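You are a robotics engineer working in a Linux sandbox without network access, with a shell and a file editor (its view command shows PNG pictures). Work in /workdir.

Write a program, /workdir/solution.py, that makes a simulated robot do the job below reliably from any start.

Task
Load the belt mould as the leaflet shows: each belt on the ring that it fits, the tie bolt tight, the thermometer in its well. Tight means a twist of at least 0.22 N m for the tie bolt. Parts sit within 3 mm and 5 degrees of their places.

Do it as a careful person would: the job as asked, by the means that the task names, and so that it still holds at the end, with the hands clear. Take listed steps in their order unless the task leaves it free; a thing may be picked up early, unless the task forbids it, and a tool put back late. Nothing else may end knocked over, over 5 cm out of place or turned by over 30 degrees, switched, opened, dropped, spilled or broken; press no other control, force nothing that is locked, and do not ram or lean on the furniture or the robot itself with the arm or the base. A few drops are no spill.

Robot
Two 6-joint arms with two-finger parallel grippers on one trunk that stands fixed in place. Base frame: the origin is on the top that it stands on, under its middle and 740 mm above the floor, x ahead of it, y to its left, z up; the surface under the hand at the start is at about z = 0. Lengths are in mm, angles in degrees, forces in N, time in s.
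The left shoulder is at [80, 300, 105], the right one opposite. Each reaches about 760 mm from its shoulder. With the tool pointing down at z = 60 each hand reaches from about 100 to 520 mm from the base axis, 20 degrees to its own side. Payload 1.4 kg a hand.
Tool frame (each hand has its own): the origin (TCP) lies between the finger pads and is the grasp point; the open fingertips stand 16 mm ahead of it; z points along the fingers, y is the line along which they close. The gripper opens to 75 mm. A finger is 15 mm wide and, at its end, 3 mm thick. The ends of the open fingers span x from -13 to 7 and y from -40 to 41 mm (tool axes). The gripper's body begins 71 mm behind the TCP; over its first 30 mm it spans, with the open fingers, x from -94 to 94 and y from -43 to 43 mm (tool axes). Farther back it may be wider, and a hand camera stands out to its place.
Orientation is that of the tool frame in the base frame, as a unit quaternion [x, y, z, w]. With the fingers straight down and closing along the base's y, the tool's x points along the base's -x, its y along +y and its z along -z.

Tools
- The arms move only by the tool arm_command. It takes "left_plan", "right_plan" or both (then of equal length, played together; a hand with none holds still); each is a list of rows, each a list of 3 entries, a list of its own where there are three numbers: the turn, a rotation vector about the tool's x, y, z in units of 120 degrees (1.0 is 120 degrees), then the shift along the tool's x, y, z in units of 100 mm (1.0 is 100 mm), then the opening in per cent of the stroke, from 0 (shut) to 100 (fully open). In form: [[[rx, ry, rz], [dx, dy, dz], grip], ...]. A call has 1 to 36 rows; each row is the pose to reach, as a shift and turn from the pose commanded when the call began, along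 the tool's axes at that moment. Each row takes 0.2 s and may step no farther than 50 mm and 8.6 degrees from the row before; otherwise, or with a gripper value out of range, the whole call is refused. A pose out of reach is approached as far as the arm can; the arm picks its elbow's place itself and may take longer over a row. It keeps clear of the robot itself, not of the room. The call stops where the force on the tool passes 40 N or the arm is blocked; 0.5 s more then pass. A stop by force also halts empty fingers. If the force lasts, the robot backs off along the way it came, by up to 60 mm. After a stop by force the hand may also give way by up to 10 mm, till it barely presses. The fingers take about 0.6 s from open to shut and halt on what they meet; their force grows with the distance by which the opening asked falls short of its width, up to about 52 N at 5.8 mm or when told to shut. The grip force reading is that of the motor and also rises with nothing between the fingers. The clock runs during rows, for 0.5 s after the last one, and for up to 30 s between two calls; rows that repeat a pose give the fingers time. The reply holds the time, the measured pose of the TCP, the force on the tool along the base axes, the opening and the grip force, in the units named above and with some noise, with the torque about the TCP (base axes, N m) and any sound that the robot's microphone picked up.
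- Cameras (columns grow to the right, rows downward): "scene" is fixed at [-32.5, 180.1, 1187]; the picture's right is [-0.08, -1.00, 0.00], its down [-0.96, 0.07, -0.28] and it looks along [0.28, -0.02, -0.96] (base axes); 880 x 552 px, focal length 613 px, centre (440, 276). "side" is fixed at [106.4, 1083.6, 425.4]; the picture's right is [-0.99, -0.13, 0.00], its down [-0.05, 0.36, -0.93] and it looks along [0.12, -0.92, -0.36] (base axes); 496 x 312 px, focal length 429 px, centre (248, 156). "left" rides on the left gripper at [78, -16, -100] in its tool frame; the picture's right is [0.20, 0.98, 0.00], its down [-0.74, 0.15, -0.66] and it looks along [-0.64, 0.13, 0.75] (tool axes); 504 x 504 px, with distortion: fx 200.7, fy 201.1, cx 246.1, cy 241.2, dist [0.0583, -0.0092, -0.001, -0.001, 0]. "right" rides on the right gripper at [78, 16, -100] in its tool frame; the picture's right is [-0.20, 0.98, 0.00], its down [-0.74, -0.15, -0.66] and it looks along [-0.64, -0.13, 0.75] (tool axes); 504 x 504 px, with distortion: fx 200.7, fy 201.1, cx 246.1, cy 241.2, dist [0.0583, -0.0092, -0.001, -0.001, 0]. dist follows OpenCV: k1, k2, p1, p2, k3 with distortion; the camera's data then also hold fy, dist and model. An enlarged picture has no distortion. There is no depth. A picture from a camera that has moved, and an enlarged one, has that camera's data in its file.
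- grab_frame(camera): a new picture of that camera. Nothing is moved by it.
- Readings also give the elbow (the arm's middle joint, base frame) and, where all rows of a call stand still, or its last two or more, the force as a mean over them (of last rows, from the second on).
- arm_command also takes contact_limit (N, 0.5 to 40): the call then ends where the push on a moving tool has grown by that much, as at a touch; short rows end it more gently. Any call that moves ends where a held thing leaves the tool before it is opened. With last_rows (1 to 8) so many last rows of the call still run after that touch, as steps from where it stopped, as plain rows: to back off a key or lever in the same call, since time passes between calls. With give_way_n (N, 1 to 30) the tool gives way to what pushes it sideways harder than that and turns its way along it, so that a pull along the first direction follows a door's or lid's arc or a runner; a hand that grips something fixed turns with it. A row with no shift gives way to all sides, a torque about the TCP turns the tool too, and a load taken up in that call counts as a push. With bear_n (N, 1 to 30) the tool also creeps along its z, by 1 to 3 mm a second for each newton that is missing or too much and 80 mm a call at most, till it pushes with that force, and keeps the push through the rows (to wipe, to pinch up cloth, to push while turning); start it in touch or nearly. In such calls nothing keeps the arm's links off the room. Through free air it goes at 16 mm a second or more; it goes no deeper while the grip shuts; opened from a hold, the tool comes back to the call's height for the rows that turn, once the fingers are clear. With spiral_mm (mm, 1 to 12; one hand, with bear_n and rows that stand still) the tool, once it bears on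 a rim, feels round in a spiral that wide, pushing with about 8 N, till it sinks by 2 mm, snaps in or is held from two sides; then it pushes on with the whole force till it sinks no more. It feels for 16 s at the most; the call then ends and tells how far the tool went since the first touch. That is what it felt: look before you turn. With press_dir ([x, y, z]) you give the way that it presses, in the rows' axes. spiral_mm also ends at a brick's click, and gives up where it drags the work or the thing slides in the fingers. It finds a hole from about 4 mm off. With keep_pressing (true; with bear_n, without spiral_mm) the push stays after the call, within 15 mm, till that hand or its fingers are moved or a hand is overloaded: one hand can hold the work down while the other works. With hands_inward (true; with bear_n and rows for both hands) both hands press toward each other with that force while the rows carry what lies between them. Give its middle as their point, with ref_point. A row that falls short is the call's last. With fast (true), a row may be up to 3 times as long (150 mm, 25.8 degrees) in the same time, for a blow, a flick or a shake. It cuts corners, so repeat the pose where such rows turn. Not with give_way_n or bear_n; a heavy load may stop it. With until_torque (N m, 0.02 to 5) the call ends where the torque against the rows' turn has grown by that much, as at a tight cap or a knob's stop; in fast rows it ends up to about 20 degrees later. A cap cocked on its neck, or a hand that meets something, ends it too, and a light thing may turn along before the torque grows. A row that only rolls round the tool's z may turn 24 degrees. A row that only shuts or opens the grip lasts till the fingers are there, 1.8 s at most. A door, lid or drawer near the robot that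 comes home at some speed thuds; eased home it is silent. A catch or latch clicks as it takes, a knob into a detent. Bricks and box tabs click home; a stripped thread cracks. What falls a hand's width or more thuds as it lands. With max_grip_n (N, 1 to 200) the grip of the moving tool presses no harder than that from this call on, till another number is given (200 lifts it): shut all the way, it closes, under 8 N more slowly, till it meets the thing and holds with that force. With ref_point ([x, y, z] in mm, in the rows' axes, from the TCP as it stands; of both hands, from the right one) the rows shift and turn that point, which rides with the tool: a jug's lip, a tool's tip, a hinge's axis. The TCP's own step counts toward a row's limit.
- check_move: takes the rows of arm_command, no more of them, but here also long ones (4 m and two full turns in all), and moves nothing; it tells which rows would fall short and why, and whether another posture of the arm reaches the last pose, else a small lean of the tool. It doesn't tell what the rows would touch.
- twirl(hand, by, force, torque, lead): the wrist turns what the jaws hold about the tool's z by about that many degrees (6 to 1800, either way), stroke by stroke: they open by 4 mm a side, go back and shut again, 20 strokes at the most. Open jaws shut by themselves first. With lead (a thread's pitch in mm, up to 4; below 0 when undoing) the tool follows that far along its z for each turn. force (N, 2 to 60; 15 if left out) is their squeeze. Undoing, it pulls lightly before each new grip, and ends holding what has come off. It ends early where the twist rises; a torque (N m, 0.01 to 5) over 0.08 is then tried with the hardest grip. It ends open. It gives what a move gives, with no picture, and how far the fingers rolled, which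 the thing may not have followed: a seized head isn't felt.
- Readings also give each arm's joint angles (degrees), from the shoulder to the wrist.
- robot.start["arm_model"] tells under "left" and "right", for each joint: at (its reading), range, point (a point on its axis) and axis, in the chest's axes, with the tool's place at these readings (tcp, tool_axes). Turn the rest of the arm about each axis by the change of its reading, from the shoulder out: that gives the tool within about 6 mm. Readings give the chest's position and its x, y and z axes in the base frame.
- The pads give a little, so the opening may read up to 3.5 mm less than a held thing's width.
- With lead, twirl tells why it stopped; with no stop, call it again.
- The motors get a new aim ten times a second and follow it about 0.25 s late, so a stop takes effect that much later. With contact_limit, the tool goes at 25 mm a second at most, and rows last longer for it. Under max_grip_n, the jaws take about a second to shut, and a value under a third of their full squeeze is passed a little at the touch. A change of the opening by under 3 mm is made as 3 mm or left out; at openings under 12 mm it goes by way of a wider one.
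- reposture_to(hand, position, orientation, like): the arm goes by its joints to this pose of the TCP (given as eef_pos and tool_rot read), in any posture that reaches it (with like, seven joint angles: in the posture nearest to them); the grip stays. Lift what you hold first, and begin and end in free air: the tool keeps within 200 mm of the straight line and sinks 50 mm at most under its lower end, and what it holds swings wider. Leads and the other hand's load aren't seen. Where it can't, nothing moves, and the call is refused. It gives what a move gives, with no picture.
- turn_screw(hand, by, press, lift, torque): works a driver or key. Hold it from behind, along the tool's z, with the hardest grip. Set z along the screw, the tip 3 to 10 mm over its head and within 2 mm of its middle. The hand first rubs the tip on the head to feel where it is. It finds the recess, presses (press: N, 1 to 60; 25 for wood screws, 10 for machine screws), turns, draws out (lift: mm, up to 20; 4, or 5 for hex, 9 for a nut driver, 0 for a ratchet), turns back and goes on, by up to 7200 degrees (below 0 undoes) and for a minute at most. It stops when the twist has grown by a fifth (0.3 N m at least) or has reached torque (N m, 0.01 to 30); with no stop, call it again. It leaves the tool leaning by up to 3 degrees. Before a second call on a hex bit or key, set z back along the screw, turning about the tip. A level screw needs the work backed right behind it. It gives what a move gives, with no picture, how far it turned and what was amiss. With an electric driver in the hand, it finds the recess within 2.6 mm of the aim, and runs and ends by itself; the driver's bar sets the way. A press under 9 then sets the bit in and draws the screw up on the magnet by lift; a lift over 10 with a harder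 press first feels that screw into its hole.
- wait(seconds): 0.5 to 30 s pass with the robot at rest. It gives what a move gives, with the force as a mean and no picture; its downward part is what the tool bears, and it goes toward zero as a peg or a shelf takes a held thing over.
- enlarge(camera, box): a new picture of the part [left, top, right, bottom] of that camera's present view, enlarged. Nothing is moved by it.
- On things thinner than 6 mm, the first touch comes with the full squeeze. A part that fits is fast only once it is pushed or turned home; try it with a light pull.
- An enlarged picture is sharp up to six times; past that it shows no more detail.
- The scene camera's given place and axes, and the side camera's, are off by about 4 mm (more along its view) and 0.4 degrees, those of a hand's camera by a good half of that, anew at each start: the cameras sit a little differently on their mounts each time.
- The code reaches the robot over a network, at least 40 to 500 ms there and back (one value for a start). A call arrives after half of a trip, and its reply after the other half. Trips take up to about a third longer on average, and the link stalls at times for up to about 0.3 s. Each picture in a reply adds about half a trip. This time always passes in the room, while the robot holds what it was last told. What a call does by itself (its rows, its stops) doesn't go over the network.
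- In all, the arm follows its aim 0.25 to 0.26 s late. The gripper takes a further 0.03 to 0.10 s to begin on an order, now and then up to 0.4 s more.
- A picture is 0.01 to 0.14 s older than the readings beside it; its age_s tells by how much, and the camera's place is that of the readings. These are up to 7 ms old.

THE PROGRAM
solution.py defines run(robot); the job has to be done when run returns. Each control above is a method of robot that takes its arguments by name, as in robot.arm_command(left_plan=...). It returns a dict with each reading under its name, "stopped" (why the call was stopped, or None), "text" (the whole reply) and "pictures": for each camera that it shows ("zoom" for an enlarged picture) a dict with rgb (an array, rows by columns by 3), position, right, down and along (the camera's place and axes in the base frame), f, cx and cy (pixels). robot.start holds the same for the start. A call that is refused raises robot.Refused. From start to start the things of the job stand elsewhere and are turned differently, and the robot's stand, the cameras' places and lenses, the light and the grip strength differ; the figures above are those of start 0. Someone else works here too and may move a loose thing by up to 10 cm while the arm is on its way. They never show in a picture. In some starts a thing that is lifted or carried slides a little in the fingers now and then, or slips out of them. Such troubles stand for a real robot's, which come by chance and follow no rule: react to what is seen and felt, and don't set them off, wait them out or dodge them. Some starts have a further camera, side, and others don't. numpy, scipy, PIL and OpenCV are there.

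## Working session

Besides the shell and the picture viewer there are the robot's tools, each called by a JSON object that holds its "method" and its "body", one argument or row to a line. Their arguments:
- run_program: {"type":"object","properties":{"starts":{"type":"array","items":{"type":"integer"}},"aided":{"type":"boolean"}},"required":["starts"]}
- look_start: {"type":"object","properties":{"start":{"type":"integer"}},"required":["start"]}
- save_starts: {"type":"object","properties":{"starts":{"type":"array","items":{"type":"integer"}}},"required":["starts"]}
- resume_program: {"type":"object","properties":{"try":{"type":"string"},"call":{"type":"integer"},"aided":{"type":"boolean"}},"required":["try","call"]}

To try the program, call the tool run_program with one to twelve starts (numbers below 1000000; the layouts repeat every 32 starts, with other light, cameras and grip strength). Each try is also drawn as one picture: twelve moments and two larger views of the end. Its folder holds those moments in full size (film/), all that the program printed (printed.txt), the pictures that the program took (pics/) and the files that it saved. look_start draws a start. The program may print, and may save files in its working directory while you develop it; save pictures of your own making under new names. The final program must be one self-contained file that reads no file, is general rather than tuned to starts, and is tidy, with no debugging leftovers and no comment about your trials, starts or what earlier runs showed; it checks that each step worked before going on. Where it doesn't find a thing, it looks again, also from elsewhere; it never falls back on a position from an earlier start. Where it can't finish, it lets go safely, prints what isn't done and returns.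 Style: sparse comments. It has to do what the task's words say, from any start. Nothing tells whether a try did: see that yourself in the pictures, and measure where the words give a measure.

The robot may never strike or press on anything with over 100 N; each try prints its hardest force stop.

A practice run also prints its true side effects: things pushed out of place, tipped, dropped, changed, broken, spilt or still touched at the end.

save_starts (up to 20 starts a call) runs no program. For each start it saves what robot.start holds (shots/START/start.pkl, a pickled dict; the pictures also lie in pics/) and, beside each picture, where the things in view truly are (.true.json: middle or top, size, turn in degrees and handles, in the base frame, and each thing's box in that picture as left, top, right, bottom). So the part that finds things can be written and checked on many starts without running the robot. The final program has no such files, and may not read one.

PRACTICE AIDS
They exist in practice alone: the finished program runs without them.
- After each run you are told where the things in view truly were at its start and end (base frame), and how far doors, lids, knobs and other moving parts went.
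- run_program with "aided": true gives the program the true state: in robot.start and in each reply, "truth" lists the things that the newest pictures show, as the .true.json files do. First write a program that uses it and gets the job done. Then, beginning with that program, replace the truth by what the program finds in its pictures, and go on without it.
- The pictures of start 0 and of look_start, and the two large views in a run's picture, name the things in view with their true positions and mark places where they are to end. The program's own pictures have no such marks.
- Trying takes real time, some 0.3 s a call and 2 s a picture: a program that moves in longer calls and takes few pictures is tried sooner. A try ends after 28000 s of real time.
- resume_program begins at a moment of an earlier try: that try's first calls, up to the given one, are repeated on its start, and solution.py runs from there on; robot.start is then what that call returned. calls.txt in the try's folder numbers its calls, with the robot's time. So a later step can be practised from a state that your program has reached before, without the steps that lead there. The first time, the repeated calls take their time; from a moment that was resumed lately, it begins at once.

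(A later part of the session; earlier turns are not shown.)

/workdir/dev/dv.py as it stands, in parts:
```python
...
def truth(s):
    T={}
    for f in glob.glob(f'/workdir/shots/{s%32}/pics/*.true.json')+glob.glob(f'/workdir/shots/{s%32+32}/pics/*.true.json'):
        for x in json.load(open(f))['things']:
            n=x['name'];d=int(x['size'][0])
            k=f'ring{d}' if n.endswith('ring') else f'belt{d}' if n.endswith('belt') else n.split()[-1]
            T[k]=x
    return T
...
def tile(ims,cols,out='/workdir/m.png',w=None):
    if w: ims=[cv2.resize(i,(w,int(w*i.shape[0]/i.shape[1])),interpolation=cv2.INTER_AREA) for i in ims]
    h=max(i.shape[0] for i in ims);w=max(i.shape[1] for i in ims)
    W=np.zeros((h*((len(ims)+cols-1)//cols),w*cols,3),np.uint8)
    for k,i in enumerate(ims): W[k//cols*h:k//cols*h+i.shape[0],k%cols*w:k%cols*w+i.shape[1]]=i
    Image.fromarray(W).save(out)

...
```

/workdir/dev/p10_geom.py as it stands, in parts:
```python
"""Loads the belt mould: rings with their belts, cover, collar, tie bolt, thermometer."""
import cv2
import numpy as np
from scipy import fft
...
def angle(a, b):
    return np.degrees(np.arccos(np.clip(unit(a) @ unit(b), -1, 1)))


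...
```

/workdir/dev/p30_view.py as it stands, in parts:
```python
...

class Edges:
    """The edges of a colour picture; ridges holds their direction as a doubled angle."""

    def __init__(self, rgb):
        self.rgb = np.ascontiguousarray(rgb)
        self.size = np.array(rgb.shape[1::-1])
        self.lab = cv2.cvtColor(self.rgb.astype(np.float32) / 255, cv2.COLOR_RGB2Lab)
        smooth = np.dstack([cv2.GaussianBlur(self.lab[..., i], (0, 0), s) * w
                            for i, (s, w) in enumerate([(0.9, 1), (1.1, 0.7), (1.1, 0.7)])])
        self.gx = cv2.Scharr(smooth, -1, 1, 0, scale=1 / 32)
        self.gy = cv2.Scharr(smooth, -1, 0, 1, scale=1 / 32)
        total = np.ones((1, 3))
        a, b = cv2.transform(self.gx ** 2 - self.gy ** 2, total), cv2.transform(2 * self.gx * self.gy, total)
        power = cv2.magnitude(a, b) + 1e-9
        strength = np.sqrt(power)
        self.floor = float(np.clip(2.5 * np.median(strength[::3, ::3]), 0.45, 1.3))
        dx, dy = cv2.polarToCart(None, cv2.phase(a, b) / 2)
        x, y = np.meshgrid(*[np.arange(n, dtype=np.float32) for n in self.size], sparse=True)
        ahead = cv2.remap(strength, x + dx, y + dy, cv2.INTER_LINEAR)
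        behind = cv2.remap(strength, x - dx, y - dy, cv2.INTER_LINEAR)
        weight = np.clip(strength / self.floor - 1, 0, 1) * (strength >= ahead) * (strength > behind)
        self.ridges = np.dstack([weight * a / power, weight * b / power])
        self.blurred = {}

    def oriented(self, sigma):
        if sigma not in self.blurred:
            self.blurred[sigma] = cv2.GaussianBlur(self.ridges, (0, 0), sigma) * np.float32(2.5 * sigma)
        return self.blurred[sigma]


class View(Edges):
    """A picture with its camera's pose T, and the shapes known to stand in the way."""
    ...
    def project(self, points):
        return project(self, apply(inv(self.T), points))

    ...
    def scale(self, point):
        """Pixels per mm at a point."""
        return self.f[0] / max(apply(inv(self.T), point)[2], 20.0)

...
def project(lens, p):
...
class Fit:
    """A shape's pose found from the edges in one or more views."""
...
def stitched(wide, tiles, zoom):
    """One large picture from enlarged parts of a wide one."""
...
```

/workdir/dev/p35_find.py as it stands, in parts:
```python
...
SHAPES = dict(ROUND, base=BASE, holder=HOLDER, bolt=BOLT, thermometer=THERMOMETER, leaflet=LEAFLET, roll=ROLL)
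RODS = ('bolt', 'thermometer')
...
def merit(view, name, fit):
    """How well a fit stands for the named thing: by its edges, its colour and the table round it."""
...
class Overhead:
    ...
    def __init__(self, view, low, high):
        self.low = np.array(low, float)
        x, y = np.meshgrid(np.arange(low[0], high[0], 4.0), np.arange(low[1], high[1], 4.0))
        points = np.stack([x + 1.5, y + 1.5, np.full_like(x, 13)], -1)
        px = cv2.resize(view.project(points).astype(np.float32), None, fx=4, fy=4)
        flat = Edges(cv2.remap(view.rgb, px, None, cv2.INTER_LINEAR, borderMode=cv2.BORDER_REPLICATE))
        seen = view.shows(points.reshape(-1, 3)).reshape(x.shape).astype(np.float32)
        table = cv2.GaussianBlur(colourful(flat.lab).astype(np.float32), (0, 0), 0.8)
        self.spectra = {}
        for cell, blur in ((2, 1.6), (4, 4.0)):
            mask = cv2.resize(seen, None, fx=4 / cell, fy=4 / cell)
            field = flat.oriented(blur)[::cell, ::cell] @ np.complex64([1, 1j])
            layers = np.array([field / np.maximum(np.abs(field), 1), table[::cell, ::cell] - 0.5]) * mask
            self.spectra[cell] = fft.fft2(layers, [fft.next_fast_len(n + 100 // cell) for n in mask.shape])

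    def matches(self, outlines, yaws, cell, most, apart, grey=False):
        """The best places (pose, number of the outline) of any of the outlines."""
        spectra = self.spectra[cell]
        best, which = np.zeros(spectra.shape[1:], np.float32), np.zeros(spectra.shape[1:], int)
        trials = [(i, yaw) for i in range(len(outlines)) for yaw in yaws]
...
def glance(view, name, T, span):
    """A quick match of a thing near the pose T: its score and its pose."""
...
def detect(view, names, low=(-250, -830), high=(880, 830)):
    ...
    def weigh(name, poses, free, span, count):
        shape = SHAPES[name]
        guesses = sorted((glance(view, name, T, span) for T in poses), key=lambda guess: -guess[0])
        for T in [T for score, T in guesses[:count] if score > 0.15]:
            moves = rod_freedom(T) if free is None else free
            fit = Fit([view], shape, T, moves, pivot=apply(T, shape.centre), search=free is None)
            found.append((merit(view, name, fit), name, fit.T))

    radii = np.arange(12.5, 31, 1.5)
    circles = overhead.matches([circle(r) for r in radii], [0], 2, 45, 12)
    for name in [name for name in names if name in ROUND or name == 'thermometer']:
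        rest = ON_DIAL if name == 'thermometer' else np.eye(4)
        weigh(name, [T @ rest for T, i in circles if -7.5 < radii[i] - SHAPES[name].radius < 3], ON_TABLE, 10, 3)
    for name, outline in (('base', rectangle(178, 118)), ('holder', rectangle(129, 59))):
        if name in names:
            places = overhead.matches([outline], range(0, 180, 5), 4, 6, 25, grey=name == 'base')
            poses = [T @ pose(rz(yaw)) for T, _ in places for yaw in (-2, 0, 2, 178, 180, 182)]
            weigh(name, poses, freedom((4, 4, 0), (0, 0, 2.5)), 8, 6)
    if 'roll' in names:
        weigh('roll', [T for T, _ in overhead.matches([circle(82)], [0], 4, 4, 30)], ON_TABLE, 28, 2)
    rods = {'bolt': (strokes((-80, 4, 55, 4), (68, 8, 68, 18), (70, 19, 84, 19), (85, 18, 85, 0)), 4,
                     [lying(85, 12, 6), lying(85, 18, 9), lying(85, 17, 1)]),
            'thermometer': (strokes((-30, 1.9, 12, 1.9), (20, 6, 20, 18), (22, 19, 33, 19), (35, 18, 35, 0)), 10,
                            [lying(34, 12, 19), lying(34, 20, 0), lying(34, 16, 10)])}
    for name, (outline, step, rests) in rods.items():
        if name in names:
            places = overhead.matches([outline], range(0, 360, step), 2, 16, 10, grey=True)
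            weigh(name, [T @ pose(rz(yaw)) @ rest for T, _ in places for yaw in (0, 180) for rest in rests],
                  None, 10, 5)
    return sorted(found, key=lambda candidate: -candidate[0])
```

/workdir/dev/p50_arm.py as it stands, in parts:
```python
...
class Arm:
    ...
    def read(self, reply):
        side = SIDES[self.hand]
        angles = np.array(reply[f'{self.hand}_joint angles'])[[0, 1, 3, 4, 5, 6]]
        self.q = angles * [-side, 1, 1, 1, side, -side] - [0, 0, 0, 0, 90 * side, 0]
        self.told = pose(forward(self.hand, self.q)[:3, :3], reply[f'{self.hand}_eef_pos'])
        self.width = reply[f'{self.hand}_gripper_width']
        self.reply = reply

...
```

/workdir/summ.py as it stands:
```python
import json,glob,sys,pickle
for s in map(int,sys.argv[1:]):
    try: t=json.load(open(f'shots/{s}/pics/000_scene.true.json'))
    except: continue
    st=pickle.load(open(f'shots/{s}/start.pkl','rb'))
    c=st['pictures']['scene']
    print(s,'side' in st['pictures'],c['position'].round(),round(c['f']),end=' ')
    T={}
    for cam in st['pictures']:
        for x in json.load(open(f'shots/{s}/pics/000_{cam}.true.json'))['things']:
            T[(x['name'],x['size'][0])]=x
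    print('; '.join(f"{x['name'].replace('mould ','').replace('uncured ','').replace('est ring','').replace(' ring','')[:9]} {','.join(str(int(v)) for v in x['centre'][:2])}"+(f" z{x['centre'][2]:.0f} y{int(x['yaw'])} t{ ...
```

```bash
cd /workdir; cat dev/p40_kin.py dev/p50_arm.py dev/dv.py dev/t16.py dev/e5.py
```

```text
# ---------------------------------------------------------------- kinematics

SIDES = {'left': 1, 'right': -1}
LOWEST = np.array([-145.0, -85, 5, -85, -85, -114])
HIGHEST = np.array([145.0, 115, 172, 86, 85, 114])
LINKS = [((0, 0, 64), 2), ((20, 0, 41), 1), ((0, 0, 264), 1), ((245, 0, 60), 1), ((74, 0, 0), 2), ((0, 0, 0), 0)]
FLANGE = pose(ry(90), (166.27, 0, -44))


def arm_foot(hand):
    return np.array([60.0, 300.0 * SIDES[hand], 0.0])


def link_frames(hand, q):
    """Frames of the six links and of the tool, for joint angles q of any leading shape."""
    a = np.radians(np.asarray(q, float) - [0, 0, 90, 0, 0, 0])
    frames = [shift(*arm_foot(hand))]
    for j, (offset, axis) in enumerate(LINKS):
        step = np.tile(shift(*offset), a.shape[:-1] + (1, 1))
        u, v = (axis + 1) % 3, (axis + 2) % 3
        step[..., u, u] = step[..., v, v] = np.cos(a[..., j])
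        step[..., v, u] = np.sin(a[..., j])
        step[..., u, v] = -step[..., v, u]
        frames.append(frames[-1] @ step)
    return frames[1:] + [frames[-1] @ FLANGE]


def forward(hand, q):
    return link_frames(hand, q)[-1]


def inverse(hand, T):
    """Joint angles for tool poses T of any leading shape; nan where out of reach."""
    R = T[..., :3, :3]
    x, y, z = np.moveaxis(T[..., :3, 3] - R @ [44, 0, 166.27] - arm_foot(hand) - 105 * UP, -1, 0)
    turn = np.arctan2(y, x)
    radial = np.stack([np.cos(turn), np.sin(turn), 0 * turn], -1)
    across = np.stack([-np.sin(turn), np.cos(turn), 0 * turn], -1)
    sway = np.arcsin(np.clip((R[..., 2] * across).sum(-1), -1, 1))
    pitch = np.arctan2(-R[..., 2, 2], (R[..., 2] * radial).sum(-1))
    roll = np.arctan2((R[..., 0] * across).sum(-1), (R[..., 1] * across).sum(-1))
    u, v = np.hypot(x, y) - 20 - 74 * np.cos(pitch), z + 74 * np.sin(pitch)
    fore = np.hypot(245, 60)
    cosine = (u * u + v * v - 264 ** 2 - fore ** 2) / (2 * 264 * fore)
    bend = np.arccos(np.where(np.abs(cosine) <= 1, cosine, np.nan))
    lean = np.arctan2(u, v) - np.arctan2(fore * np.sin(bend), 264 + fore * cosine)
    elbow = bend + np.arctan2(60, 245)
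    return np.degrees(np.stack([turn, lean, elbow, pitch - lean - elbow + np.pi / 2, sway, roll], -1))


def slack(q):
    """Degrees left to the nearest joint limit."""
    return np.nan_to_num(np.minimum(q - LOWEST, HIGHEST - q).min(-1), nan=-99)


def downward(point, yaw, tilt=0.0):
    """A tool pose with the fingers down, leaning by tilt towards the bearing yaw."""
    return pose(rz(yaw) @ ry(180 - tilt), point)


def beads(a, b, count):
    return np.linspace(a, b, count)


ARM_BALLS = [
    (1, beads((0, 0, 0, 50), (0, 0, 264, 50), 7)),
    (2, beads((55, 0, 55, 40), (245, 0, 60, 42), 5)),
    (3, np.array([(50, 0, 0, 40), (74, 0, 45, 40)])),
    (5, beads((10, 0, 0, 38), (60, 0, 0, 33), 3))]
FINGER_BALLS = np.vstack([
    beads((4, 1.5, 13, 2), (3, 3.5, -14, 4), 6), beads((-5, 1.5, 12, 2), (-30, 4, -17, 4), 7),
    beads((-1, 1.5, 13, 2), (-14, 4, -15, 4), 4),
    beads((-1, 6, -26, 8), (-6, 14, -58, 15), 3), beads((-36, 6, -28, 8), (-60, 14, -58, 15), 3),
    beads((-18, 6, -26, 8), (-33, 14, -58, 15), 3)])


def hand_balls(hand, opening):
    """Balls (x, y, z, radius) that cover the gripper and its camera, in the tool frame."""
    finger = FINGER_BALLS + [0, opening / 2, 0, 0]
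    side = -16 * SIDES[hand]
    body = [(x, y, -86, 18) for x in (-76, -50, -22) for y in (-30, 0, 30)]
    camera = beads((86, side, -108, 21), (10, side / 2, -125, 14), 4)
    return np.vstack([finger, finger * [1, -1, 1, 1], body, camera])


def arm_balls(hand, q, carried):
    """Centres and radii of the balls that cover the arm and what rides with its tool."""
    frames = link_frames(hand, q)
    groups = ARM_BALLS + [(6, carried)]
    centres = [balls[:, :3] @ np.swapaxes(frames[i][..., :3, :3], -1, -2) + frames[i][..., None, :3, 3]
               for i, balls in groups]
    return np.concatenate(centres, -2), np.concatenate([balls[:, 3] for _, balls in groups])


# ---------------------------------------------------------------- arms

class Trouble(Exception):
    """A step went wrong; it may be tried again."""


class Estimate:
    """A Kalman filter over named groups of numbers."""

    def __init__(self):
        self.x, self.P, self.slots = np.zeros(0), np.zeros((0, 0)), {}

    def __getitem__(self, key):
        return self.x[self.slots[key]]

    def reset(self, key, mean, sigma):
        if key not in self.slots:
            self.slots[key] = len(self.x) + np.arange(len(sigma))
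            self.x, self.P = np.pad(self.x, (0, len(sigma))), np.pad(self.P, (0, len(sigma)))
        i = self.slots[key]
        self.P[i] = self.P[:, i] = 0
        self.x[i], self.P[i, i] = mean, np.square(sigma)

    def slopes(self, keys, function):
        value = function()
        H = np.zeros((len(value), len(self.x)))
        for i in np.concatenate([self.slots[key] for key in keys]):
            self.x[i] += 0.01
            H[:, i] = (function() - value) * 100
            self.x[i] -= 0.01
        return value, H

    def update(self, keys, misfit):
        """Takes in a misfit of unit noise, unless part of it stays too large; gives what stays."""
        prior = self.x.copy()
        for _ in range(3):
            value, H = self.slopes(keys, misfit)
            gain = self.P @ H.T @ inv(H @ self.P @ H.T + np.eye(len(value)))
            self.x = prior + gain @ (H @ (self.x - prior) - value)
        left = np.abs(misfit())
        if left.max() > 3.5:
            self.x = prior
        else:
            self.P -= gain @ H @ self.P
        return left


def motion(values):
    return pose(rot(values[3:6]), values[:3])


STROKE = 75.0
SHAKE = np.array([0.5, 1.0, -1.0, 0.7, 0.7, 0.6])


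class Arm:
    """One arm. Its poses are true ones; those that the robot reads or is given are called told."""

    def __init__(self, robot, hand, estimate):
        self.robot, self.hand, self.estimate = robot, hand, estimate
        self.foot = arm_foot(hand)
        # Shift and lean of the foot, zero of each joint, sag of shoulder, elbow and wrist.
        estimate.reset(hand, [4, 0, 0, 0, -0.8, 0, 0, 1, 0, 1, 0, 0, 0, 0, 0.8],
                       [6, 5, 3, 0.6, 1, 0.1, 1.5, 1.2, 1.2, 1.5, 2.5, 3.5, 0.5, 0.5, 0.6])
        estimate.reset(hand + ' camera', 0, [2.5] * 3 + [0.3] * 3)
        self.read(robot.start)
        self.command, self.opening = self.told, STROKE
        self.load = self.hold = None

    def read(self, reply):
        side = SIDES[self.hand]
        angles = np.array(reply[f'{self.hand}_joint angles'])[[0, 1, 3, 4, 5, 6]]
        self.q = angles * [-side, 1, 1, 1, side, -side] - [0, 0, 0, 0, 90 * side, 0]
        self.told = pose(forward(self.hand, self.q)[:3, :3], reply[f'{self.hand}_eef_pos'])
        self.width = reply[f'{self.hand}_gripper_width']
        self.reply = reply

    def bent(self, q):
        """The true joint angles for told ones, and the true pose of the arm's stand."""
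        errors = self.estimate[self.hand]
        levers = np.sin(np.radians(np.cumsum(q[..., 1:4], -1) - [0, 14, 0]))
        q = q + errors[6:12]
        q[..., 1:4] += errors[12:15] * levers
        return q, shift(*self.foot) @ motion(errors) @ shift(*-self.foot)

    def at(self, q):
        true, stand = self.bent(q)
        return stand @ forward(self.hand, true)

    def correction(self, q):
        return self.at(q) @ inv(forward(self.hand, q))

    @property
    def pose(self):
        return self.correction(self.q) @ self.told

    def joints(self, T):
        """Told joint angles that bring the tool to the true pose T."""
        stand = self.bent(self.q)[1]
        true = q = inverse(self.hand, inv(stand) @ T)
        for _ in range(2):
            q = q + true - self.bent(q)[0]
        return q

    def camera(self, q, told):
        return self.correction(q) @ told @ motion(self.estimate[self.hand + ' camera'])

    def balls(self, q, carried):
        true, stand = self.bent(q)
        centres, radii = arm_balls(self.hand, true, carried)
        return apply(stand, centres), radii

    def play(self, qs, opening=None, **options):
        """Runs one row for each set of joint angles; raises Trouble where the arm is stopped."""
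        self.opening = self.opening if opening is None else float(np.clip(opening, 0, STROKE))
        poses = forward(self.hand, np.array(qs))
        for part in np.array_split(poses, -(-len(poses) // 36)):
            rows = [[(rotvec(D[:3, :3]) / 120).tolist(), (D[:3, 3] / 100).tolist(), self.opening / STROKE * 100]
                    for D in inv(self.command) @ part]
            self.read(self.robot.arm_command(**{f'{self.hand}_plan': rows}, **options))
            self.command = part[-1]
            short = [key for key in self.reply if 'out of reach' in key]
            if self.reply['stopped'] or short:
                self.command = self.told
                raise Trouble(f'{self.hand} arm stopped: {self.reply["stopped"] or self.reply[short[0]]}')

    @property
    def aim(self):
        q = inverse(self.hand, self.command)
        return self.q if np.isnan(q).any() else q

    def paced(self, waypoints, step):
        """Rows along straight legs in joint space, easing in and out of each leg."""
        qs = []
        for a, b in zip(waypoints, waypoints[1:]):
            poses = forward(self.hand, np.linspace(a, b, 9))
            far, turn = np.max([gap(A, B) for A, B in zip(poses, poses[1:])], 0) * 8
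            count = int(np.ceil(max(far / step, turn / 7, np.abs(b - a).max() / 8, 1)))
            ramp = np.cumsum([0.4] + [1] * (count - 1) + [0.5, 0.1])
            qs += [a + (b - a) * t for t in ramp / ramp[-1]]
        return qs

    def line(self, T, step, start=None):
        """Joint angles along a straight line of the tool to the pose T."""
        start = self.at(self.aim) if start is None else start
        far, turn = gap(start, T)
        count = int(np.ceil(max(far / step, turn / 5, 1)))
        qs = self.joints(np.array([blend(start, T, (k + 1) / count) for k in range(count)]))
        if slack(qs).min() < -1.5:
            raise Trouble(f'{self.hand} arm cannot reach')
        return list(qs)

    def settle(self, qs, opening=None, shaking=0.0, free=True, **options):
        """Runs rows, then a fading shake that frees the joints from their friction."""
        sizes = np.r_[np.full(len(qs), shaking), np.linspace(2.0, 0.5, 7), 0]
        qs = np.array(list(qs) + [qs[-1]] * 8)
        shake = (sizes * (-1) ** np.arange(len(qs))[::-1])[:, None] * SHAKE
        room = np.minimum(qs - LOWEST, HIGHEST - qs).min(0) + 1.5
        self.play(qs + np.clip(shake, -np.abs(room), np.abs(room)), opening, **options)
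        if free:
            self.command = blend(self.command, self.told, 0.7 if gap(self.command, self.told)[0] < 1.5 else 1)

    def go(self, T, step=15, **options):
        self.settle(self.line(T, step), **options)

    def grip(self, opening, **options):
        self.play([self.aim] * 3, opening, **options)
import json,pickle,glob,sys,time,os
from PIL import Image
for f in sorted(glob.glob('/workdir/dev/p[0-9][0-9]_*.py')): exec(compile(open(f).read(),f,'exec'))
np.set_printoptions(precision=2,suppress=True,linewidth=170)
def loadpic(f):
    d=json.load(open(f[:-4]+'.json'));d['rgb']=np.array(Image.open(f).convert('RGB'));return d
def truth(s):
    T={}
    for f in glob.glob(f'/workdir/shots/{s%32}/pics/*.true.json')+glob.glob(f'/workdir/shots/{s%32+32}/pics/*.true.json'):
        for x in json.load(open(f))['things']:
            n=x['name'];d=int(x['size'][0])
            k=f'ring{d}' if n.endswith('ring') else f'belt{d}' if n.endswith('belt') else n.split()[-1]
            T[k]=x
    return T
def draw(view,items,z=1,screens=()):
    im=cv2.resize(view.rgb,None,fx=z,fy=z,interpolation=cv2.INTER_CUBIC)
    for sh,T in items:
        c=Contour(view,sh,T,screens)
        if not len(c.px): continue
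        o=view.edge_offsets(c.px,c.normals,2.3)
        for p,k in zip(c.px,o):
            cv2.circle(im,tuple(np.int32(((p+.5)*z-.5)*16)),10,(0,255,0) if abs(k)<1.3 else (255,0,0),-1,cv2.LINE_AA,4)
    return im
def tile(ims,cols,out='/workdir/m.png',w=None):
    if w: ims=[cv2.resize(i,(w,int(w*i.shape[0]/i.shape[1])),interpolation=cv2.INTER_AREA) for i in ims]
    h=max(i.shape[0] for i in ims);w=max(i.shape[1] for i in ims)
    W=np.zeros((h*((len(ims)+cols-1)//cols),w*cols,3),np.uint8)
    for k,i in enumerate(ims): W[k//cols*h:k//cols*h+i.shape[0],k%cols*w:k%cols*w+i.shape[1]]=i
    Image.fromarray(W).save(out)

def crop(view,shape,T,w=200,screens=(),text=''):
    c=view.project(apply(T,shape.centre));r=shape.bound*view.scale(apply(T,shape.centre))*1.25;z=w/2/r
    im=cv2.warpAffine(view.rgb,np.array([[z,0,w/2-z*c[0]],[0,z,w/2-z*c[1]]]),(w,w),flags=cv2.INTER_CUBIC)
    k=Contour(view,shape,T,screens)
    if len(k.px):
        for p,o in zip(k.px,view.edge_offsets(k.px,k.normals,2.3)):
            cv2.circle(im,tuple(np.int32(((p-c)*z+w/2)*16)),12,(0,255,0) if abs(o)<1.3 else (255,0,0),-1,cv2.LINE_AA,4)
    cv2.putText(im,text,(2,12),0,0.42,(255,0,255),1)
    return im
exec(open('dev/dv.py').read())
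def tk(n): return n.replace(' ','').replace('roll','belting')
ims=[]
for s in map(int,sys.argv[2:]):
    L=pickle.load(open(f'runs/009_start{s}/log.pkl','rb'));tr=truth(s)
    for S in [l for l in L if l[0]=='scene']:
        t=time.time();v=View(stitched(S[1],S[2],2.6));t1=time.time()
        N=[n for n in SHAPES if n!='leaflet'];F=detect(v,N)
        o=[]
        for n in N:
            x=tr.get(tk(n));fs=[f for f in F if f[1]==n]
            d=[norm((apply(f[2],SHAPES[n].centre)-x['centre'])[:2]) if x else -1 for f in fs]
            good=max([f[0] for f,k in zip(fs,d) if k<22],default=0);bad=max([f[0] for f,k in zip(fs,d) if k>=22],default=0)
            o.append(f'{tk(n)[0]+tk(n)[-2:]} {good*100:.0f}/{bad*100:.0f}')
            if n in RODS and fs: ims.append(crop(v,SHAPES[n],fs[0][2],text=f'{s} {fs[0][0]:.2f}'))
        print(s,'%.1f'%(time.time()-t1),' '.join(o))
tile(ims,8,sys.argv[1])

import pickle
def lookout(arm, turn, sway, roll):
    side = SIDES[arm.hand]
    q = inverse(arm.hand, downward(arm.foot + [330, 0, 390], 0, 78))
    return q + np.array([turn, 0, 0, 0, sway, roll]) * side
def run(robot):
    est=Estimate();A=[Arm(robot,h,est) for h in SIDES];log=[]
    st={k:v for k,v in robot.start.items()};log.append(('start',st))
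    for a in A:
        q=lookout(a,0,0,0);q[0]=a.q[0];a.play(a.paced([a.aim,q],40))
    for k,p in enumerate([(-25,-22,20),(25,22,-25),(85,-15,0)]):
        for a in A:
            a.settle(a.paced([a.aim,lookout(a,*p)],40))
            print(gap(a.told,forward(a.hand,lookout(a,*p))))
            log.append(('hand',a.hand,a.reply,robot.grab_frame(camera=a.hand)['pictures'][a.hand]))
        if k!=1:
            w=robot.grab_frame(camera='scene')['pictures']['scene'];H,W=w['rgb'].shape[:2]
            tiles=[robot.enlarge(camera='scene',box=[W*i//3,H*j//3,W*(i+1)//3,H*(j+1)//3])['pictures']['zoom'] for i in range(3) for j in range(3)]
            log.append(('scene',w,tiles,[a.q for a in A]))
    pickle.dump(log,open('log.pkl','wb'))
```

View /workdir/start0/pics/000_scene.png

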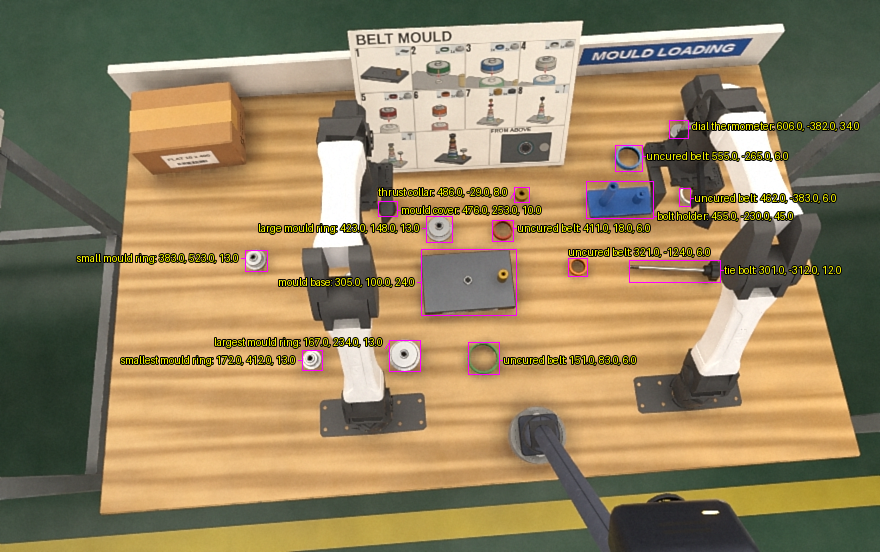

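View /workdir/start0/pics/000_side.png

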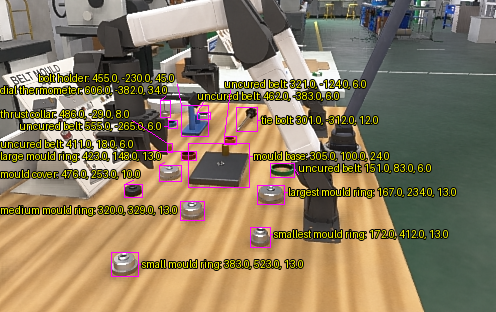

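```bash
cd /workdir; python summ.py 0 10 | cut -c1-220; python - <<'E'
import json
d=json.load(open('shots/0/pics/000_scene.true.json'))
print(d.keys())
for x in d['things'][:30]: print({k:v for k,v in x.items() if k!='box'})
E
ls runs/009_start7; cat runs/009_start7/calls.txt | head -5 | cut -c1-200
```

```text
0 True [ -32.  180. 1187.] 613 larg 167,234; belt 151,83; large 423,148; belt 555,-265; medium 320,329; belt 462,-383; small 383,523; belt 411,18; small 172,412; belt 321,-124; cover 476,253; thrust co 486,-29; dial ther
10 True [ 427.  737. 1432.] 719 larg 487,430; belt 167,17; large 651,416; belt 436,50; medium 618,609; belt 60,-98; small 388,338; belt 197,245; small 688,298; belt 299,308; cover 545,100; thrust co 562,170; dial ther 45
dict_keys(['time_s', 'things'])
{'name': 'largest mould ring', 'centre': [167.0, 234.0, 13.0], 'size': [60.0, 60.0, 26.0], 'yaw': -67.0, 'tilt': 0, 'foot_top_z': [0.0, 26.0]}
{'name': 'uncured belt', 'centre': [151.0, 83.0, 6.0], 'size': [60.0, 60.0, 12.0], 'yaw': -8.0, 'tilt': 0, 'foot_top_z': [0.0, 12.0]}
{'name': 'large mould ring', 'centre': [423.0, 148.0, 13.0], 'size': [54.0, 54.0, 26.0], 'yaw': -117.0, 'tilt': 0, 'foot_top_z': [0.0, 26.0]}
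{'name': 'uncured belt', 'centre': [555.0, -265.0, 6.0], 'size': [54.0, 54.0, 12.0], 'yaw': 108.0, 'tilt': 0, 'foot_top_z': [0.0, 12.0]}
{'name': 'medium mould ring', 'centre': [320.0, 329.0, 13.0], 'size': [48.0, 48.0, 26.0], 'yaw': -162.0, 'tilt': 0, 'foot_top_z': [0.0, 26.0]}
{'name': 'uncured belt', 'centre': [462.0, -383.0, 6.0], 'size': [48.0, 48.0, 12.0], 'yaw': 103.0, 'tilt': 0, 'foot_top_z': [0.0, 12.0]}
{'name': 'small mould ring', 'centre': [383.0, 523.0, 13.0], 'size': [42.0, 42.0, 26.0], 'yaw': 25.0, 'tilt': 0, 'foot_top_z': [0.0, 26.0]}
{'name': 'uncured belt', 'centre': [411.0, 18.0, 6.0], 'size': [42.0, 42.0, 12.0], 'yaw': 110.0, 'tilt': 0, 'foot_top_z': [0.0, 12.0]}
{'name': 'smallest mould ring', 'centre': [172.0, 412.0, 13.0], 'size': [36.0, 36.0, 26.0], 'yaw': -86.0, 'tilt': 0, 'foot_top_z': [0.0, 26.0]}
{'name': 'uncured belt', 'centre': [321.0, -124.0, 6.0], 'size': [36.0, 36.0, 12.0], 'yaw': 156.0, 'tilt': 0, 'foot_top_z': [0.0, 12.0]}
{'name': 'mould cover', 'centre': [476.0, 253.0, 10.0], 'size': [38.0, 38.0, 19.0], 'yaw': 76.0, 'tilt': 0, 'foot_top_z': [0.0, 19.0]}
{'name': 'thrust collar', 'centre': [486.0, -29.0, 8.0], 'size': [28.0, 28.0, 16.0], 'yaw': 46.0, 'tilt': 0, 'foot_top_z': [0.0, 16.0]}
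{'name': 'dial thermometer', 'centre': [606.0, -382.0, 34.0], 'size': [38.0, 37.0, 68.0], 'yaw': -117.0, 'tilt': 180, 'foot_top_z': [0.0, 68.0]}
{'name': 'tie bolt', 'centre': [301.0, -312.0, 12.0], 'size': [40.0, 40.0, 170.0], 'yaw': 32.0, 'tilt': 84, 'foot_top_z': [-19.0, 44.0]}
{'name': 'bolt holder', 'centre': [455.0, -230.0, 45.0], 'size': [130.0, 60.0, 90.0], 'yaw': -90.0, 'tilt': 0, 'foot_top_z': [0.0, 90.0]}
{'name': 'mould base', 'centre': [305.0, 100.0, 24.0], 'size': [180.0, 120.0, 48.0], 'yaw': -90.0, 'tilt': 0, 'foot_top_z': [0.0, 48.0]}
calls.txt
film
film.png
log.pkl
pics
printed.txt
solution.py
1 3.5 s arm_command
2 7.1 s arm_command
3 11.6 s arm_command
4 11.9 s grab_frame
5 16.6 s arm_command
```

```bash
cd /workdir; python - <<'E'
import pickle
L=pickle.load(open('runs/009_start7/log.pkl','rb'))
r=[l for l in L if l[0]=='hand'][0]
print({k:(v if k not in('text','pictures') else (list(v) if k=='pictures' else len(v))) for k,v in r[2].items()})
print({k:(v.shape if k=='rgb' else v) for k,v in r[3].items()})
S=[l for l in L if l[0]=='scene'][0]
print({k:(v.shape if k=='rgb' else v) for k,v in S[2][0].items()})
E
ls runs/006_start17/pics | head -30; python - <<'E'
import json,glob
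from PIL import Image
for f in sorted(glob.glob('/workdir/runs/006_start17/pics/*zoom*.png'))[:3]: print(Image.open(f).size, json.load(open(f[:-4]+'.json')))
d=json.load(open('/workdir/shots/10/pics/000_scene.true.json'))
for x in d['things']:
    if 'ring' not in x['name'] and 'uncured' not in x['name']: print(x)
E
```

```text
{'stopped': None, 'text': 766, 'time_s': 11.6, 'left_eef_pos': [333.3, 119.4, 392.1], 'left_tool_rot': [0.403, 0.66, -0.175, 0.609], 'left_force': [-0.2, -0.1, -2.5], 'left_wrist_torque': [0.0, 0.0, 0.0], 'left_gripper_width': 75.0, 'left_gripper_force': 0.1, 'left_joint angles': [24.9, -27.8, 0.0, 96.9, 33.2, 67.9, -20.1], 'left_elbow': [-33.9, 343.0, 339.0], 'right_eef_pos': [390.3, -297.1, 388.5], 'right_tool_rot': [-0.002, 0.78, 0.005, 0.626], 'right_force': [1.1, -0.3, 1.6], 'right_wrist_torque': [0.01, 0.1, 0.03], 'right_gripper_width': 75.0, 'right_gripper_force': 0.0, 'right_joint angles': [0.4, -27.5, 0.0, 96.4, 33.5, 89.8, 0.2], 'right_elbow': [-42.0, -301.1, 338.9], "left joints allow a turn about the tool's z of": [100.0, -140.0], 'chest position': [-0.1, 0.1, 104.9], 'chest axes': [[1.0, 0.0, 0.0], [0.0, 1.0, 0.0], [0.0, 0.0, 1.0]], 'pictures': []}
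{'position': array([260. , 207.7, 334.3]), 'right': array([0.742 , 0.6676, 0.062 ]), 'down': array([-0.3708,  0.3316,  0.8675]), 'along': array([ 0.5586, -0.6666,  0.4935]), 'f': 200.7, 'cx': 246.1, 'cy': 241.2, 'fy': 201.1, 'dist': array([ 0.0583, -0.0092, -0.001 , -0.001 ,  0.    ]), 'model': 'radial', 'age_s': 0.026, 'rgb': (504, 504, 3)}
{'position': array([ 231.2,  534. , 1099.6]), 'right': array([-0.9431, -0.3325,  0.    ]), 'down': array([-0.3105,  0.8809, -0.3573]), 'along': array([ 0.1188, -0.337 , -0.934 ]), 'f': 1812.9, 'cx': 1320.0, 'cy': 828.0, 'age_s': 0.035, 'rgb': (552, 880, 3)}
000_left.json
000_left.png
000_right.json
000_right.png
000_scene.json
000_scene.png
000_side.json
000_side.png
003_left.json
003_left.png
004_zoom.json
004_zoom.png
006_left.json
006_left.png
007_zoom.json
007_zoom.png
010_left.json
010_left.png
011_zoom.json
011_zoom.png
013_left.json
013_left.png
014_zoom.json
014_zoom.png
019_right.json
019_right.png
020_zoom.json
020_zoom.png
022_right.json
022_right.png
(504, 504) {'position': [303.8, 281.5, 236.6], 'right': [-0.2064, 0.9784, -0.0057], 'down': [0.7495, 0.1618, 0.6419], 'along': [0.629, 0.1282, -0.7668], 'f': 638.0, 'cx': 239.6, 'cy': 255.2, 'age_s': 0.135}
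(504, 504) {'position': [303.5, 281.6, 237.1], 'right': [-0.2068, 0.9783, -0.0064], 'down': [0.7459, 0.1619, 0.646], 'along': [0.6331, 0.1288, -0.7633], 'f': 638.0, 'cx': 239.6, 'cy': 255.2, 'age_s': 0.105}
(504, 504) {'position': [303.4, 281.6, 237.3], 'right': [-0.207, 0.9783, -0.006], 'down': [0.7464, 0.1618, 0.6455], 'along': [0.6325, 0.1291, -0.7637], 'f': 638.0, 'cx': 239.6, 'cy': 255.2, 'age_s': 0.118}
{'name': 'mould cover', 'centre': [545.0, 100.0, 10.0], 'size': [38.0, 38.0, 19.0], 'yaw': 104.0, 'tilt': 0, 'foot_top_z': [0.0, 19.0], 'box': [360, 226, 379, 245]}
{'name': 'thrust collar', 'centre': [562.0, 170.0, 8.0], 'size': [28.0, 28.0, 16.0], 'yaw': 55.0, 'tilt': 0, 'foot_top_z': [0.0, 16.0]}
{'name': 'dial thermometer', 'centre': [451.0, 85.0, 13.0], 'size': [38.0, 37.0, 68.0], 'yaw': -19.0, 'tilt': 75, 'foot_top_z': [-18.0, 44.0], 'box': [408, 208, 426, 230]}
{'name': 'tie bolt', 'centre': [392.0, -236.0, 12.0], 'size': [40.0, 40.0, 170.0], 'yaw': -61.0, 'tilt': 84, 'foot_top_z': [-20.0, 45.0], 'box': [408, 75, 454, 130]}
{'name': 'mould base', 'centre': [428.0, 209.0, 24.0], 'size': [180.0, 120.0, 48.0], 'yaw': -135.0, 'tilt': 0, 'foot_top_z': [0.0, 48.0], 'box': [376, 248, 475, 329]}
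{'name': 'roll of belting', 'centre': [240.0, -424.0, 20.0], 'size': [160.0, 156.0, 40.0], 'yaw': 45.0, 'tilt': 0, 'foot_top_z': [0.0, 40.0], 'box': [460, 0, 529, 62]}
```

```bash
cd /workdir; cat > dev/t19.py <<'E'
exec(open('dev/dv.py').read())
ims=[]
for s in (7,10,14,16,20,25,27,40):
    L=pickle.load(open(f'runs/009_start{s}/log.pkl','rb'));tr=truth(s)
    S=[l for l in L if l[0]=='scene'][1]
    v=View(stitched(S[1],S[2],2.6))
    c=v.project(np.array(tr['bolt']['centre']));r=105*v.scale(np.array(tr['bolt']['centre']));w=230;z=w/2/r
    M=np.array([[z,0,w/2-z*c[0]],[0,z,w/2-z*c[1]]])
    a=cv2.warpAffine(v.rgb,M,(w,w),flags=cv2.INTER_CUBIC)
    f=cv2.GaussianBlur(v.rgb.astype(np.float32),(0,0),0.7)+8
    sat=np.log(f[...,0]/f[...,2])
    b=cv2.warpAffine(np.uint8(np.clip(sat*200+50,0,255)),M,(w,w),flags=cv2.INTER_CUBIC)
    ims+=[a,np.dstack([b]*3)]
tile(ims,6)
E
python dev/t19.py
```

```text
(no output)
```

View /workdir/m.png

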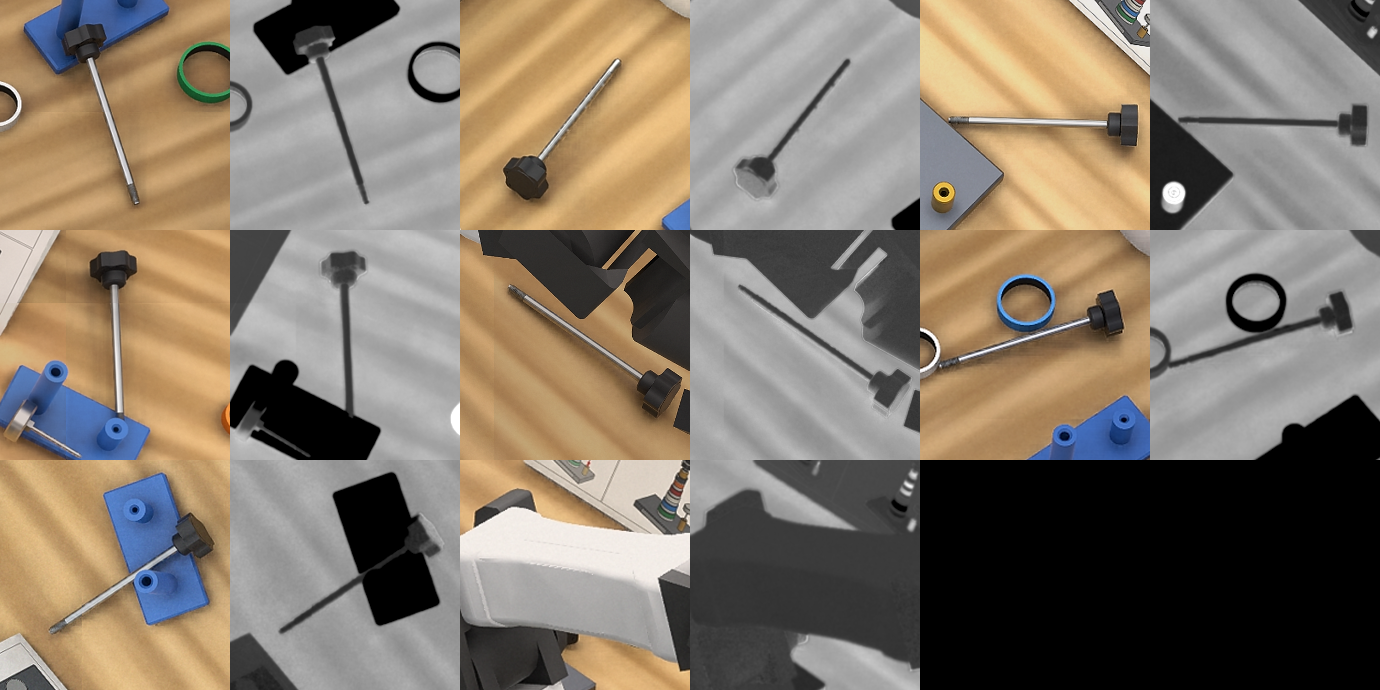

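```bash
cd /workdir; python - <<'E'
import re
p='dev/p30_view.py';s=open(p).read()
old=s[s.index('class Edges:'):s.index('        self.gx = cv2.Scharr')]
new='''class Edges:
    """The edges of a colour picture; ridges holds their direction as a doubled angle."""

    def __init__(self, rgb):
        self.rgb = np.ascontiguousarray(rgb)
        self.size = np.array(rgb.shape[1::-1])
        self.lab = cv2.cvtColor(self.rgb.astype(np.float32) / 255, cv2.COLOR_RGB2Lab)
        self.trace([(self.lab[..., 0], 0.9), (0.7 * self.lab[..., 1], 1.1), (0.7 * self.lab[..., 2], 1.1)])

    @cached_property
    def steel(self):
        """The same picture with the edges that steel and black parts make, without their highlights."""
        other = copy(self)
        red, green, blue = np.log(self.rgb.astype(np.float32) + 25).transpose(2, 0, 1)
        other.trace([(45 * (red - blue), 1.0), (25 * (red - green), 1.1), (np.minimum(self.lab[..., 0], 38), 0.9)])
        return other

    def trace(self, channels):
        smooth = np.dstack([cv2.GaussianBlur(channel, (0, 0), sigma) for channel, sigma in channels])
'''
s=s.replace(old,new)
open(p,'w').write(s)
p='dev/p10_geom.py';s=open(p).read()
s=s.replace('import cv2\n','from copy import copy\nfrom functools import cached_property\n\nimport cv2\n')
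open(p,'w').write(s)
p='dev/p35_find.py';s=open(p).read()
s=s.replace("""        self.spectra = {}
        for cell, blur in ((2, 1.6), (4, 4.0)):
            mask = cv2.resize(seen, None, fx=4 / cell, fy=4 / cell)
            field = flat.oriented(blur)[::cell, ::cell] @ np.complex64([1, 1j])
            layers = np.array([field / np.maximum(np.abs(field), 1), table[::cell, ::cell] - 0.5]) * mask
            self.spectra[cell] = fft.fft2(layers, [fft.next_fast_len(n + 100 // cell) for n in mask.shape])

    def matches(self, outlines, yaws, cell, most, apart, grey=False):
        \"\"\"The best places (pose, number of the outline) of any of the outlines.\"\"\"
        spectra = self.spectra[cell]
""","""        self.levels = {}
        for level, edges, cell, blur in (('fine', flat, 2, 1.6), ('coarse', flat, 4, 4.0), ('steel', flat.steel, 2, 2.0)):
            mask = cv2.resize(seen, None, fx=4 / cell, fy=4 / cell)
            field = edges.oriented(blur)[::cell, ::cell] @ np.complex64([1, 1j])
            layers = np.array([field / np.maximum(np.abs(field), 1), table[::cell, ::cell] - 0.5]) * mask
            self.levels[level] = cell, fft.fft2(layers, [fft.next_fast_len(n + 100 // cell) for n in mask.shape])

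    def matches(self, outlines, yaws, level, most, apart, grey=False):
        \"\"\"The best places (pose, number of the outline) of any of the outlines.\"\"\"
        cell, spectra = self.levels[level]
""")
s=s.replace("[0], 2, 45, 12)","[0], 'fine', 45, 12)").replace("range(0, 180, 5), 4, 6,","range(0, 180, 5), 'coarse', 6,").replace("[0], 4, 4, 30)","[0], 'coarse', 4, 30)").replace("range(0, 360, step), 2, 16, 10","range(0, 360, step), 'steel', 16, 10")
s=s.replace("""        shape = SHAPES[name]
        guesses = sorted((glance(view, name, T, span) for T in poses), key=lambda guess: -guess[0])
""","""        shape, edges = SHAPES[name], view.steel if name in RODS else view
        guesses = sorted((glance(edges, name, T, span) for T in poses), key=lambda guess: -guess[0])
""").replace("fit = Fit([view], shape, T, moves","fit = Fit([edges], shape, T, moves").replace("found.append((merit(view, name, fit)","found.append((merit(edges, name, fit)")
open(p,'w').write(s)
E
python dev/t16.py m.png 7 10 14 16 20 25 27 40 | sed 's/.*hol/hol/; s/.* her/her/' | cut -c1-250
```

```text
her 0/0 blt 0/34 ter 62/65 bng 53/0
her 71/0 blt 51/32 ter 61/67 bng 66/0
her 0/0 blt 0/33 ter 66/70 bng 87/0
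her 74/0 blt 0/34 ter 62/70 bng 90/0
her 81/0 blt 0/30 ter 62/67 bng 37/0
her 82/0 blt 47/24 ter 65/67 bng 58/0
her 0/0 blt 0/27 ter 0/54 bng 94/0
her 74/0 blt 48/23 ter 52/56 bng 93/0
her 72/0 blt 65/32 ter 0/58 bng 63/0
her 0/0 blt 67/29 ter 55/57 bng 0/0
her 63/0 blt 47/30 ter 0/76 bng 70/0
her 75/0 blt 41/0 ter 0/76 bng 93/0
her 58/0 blt 54/42 ter 61/59 bng 20/20
her 59/0 blt 52/42 ter 61/48 bng 72/0
her 74/0 blt 0/23 ter 0/65 bng 84/0
her 0/0 blt 0/22 ter 0/66 bng 79/0
```

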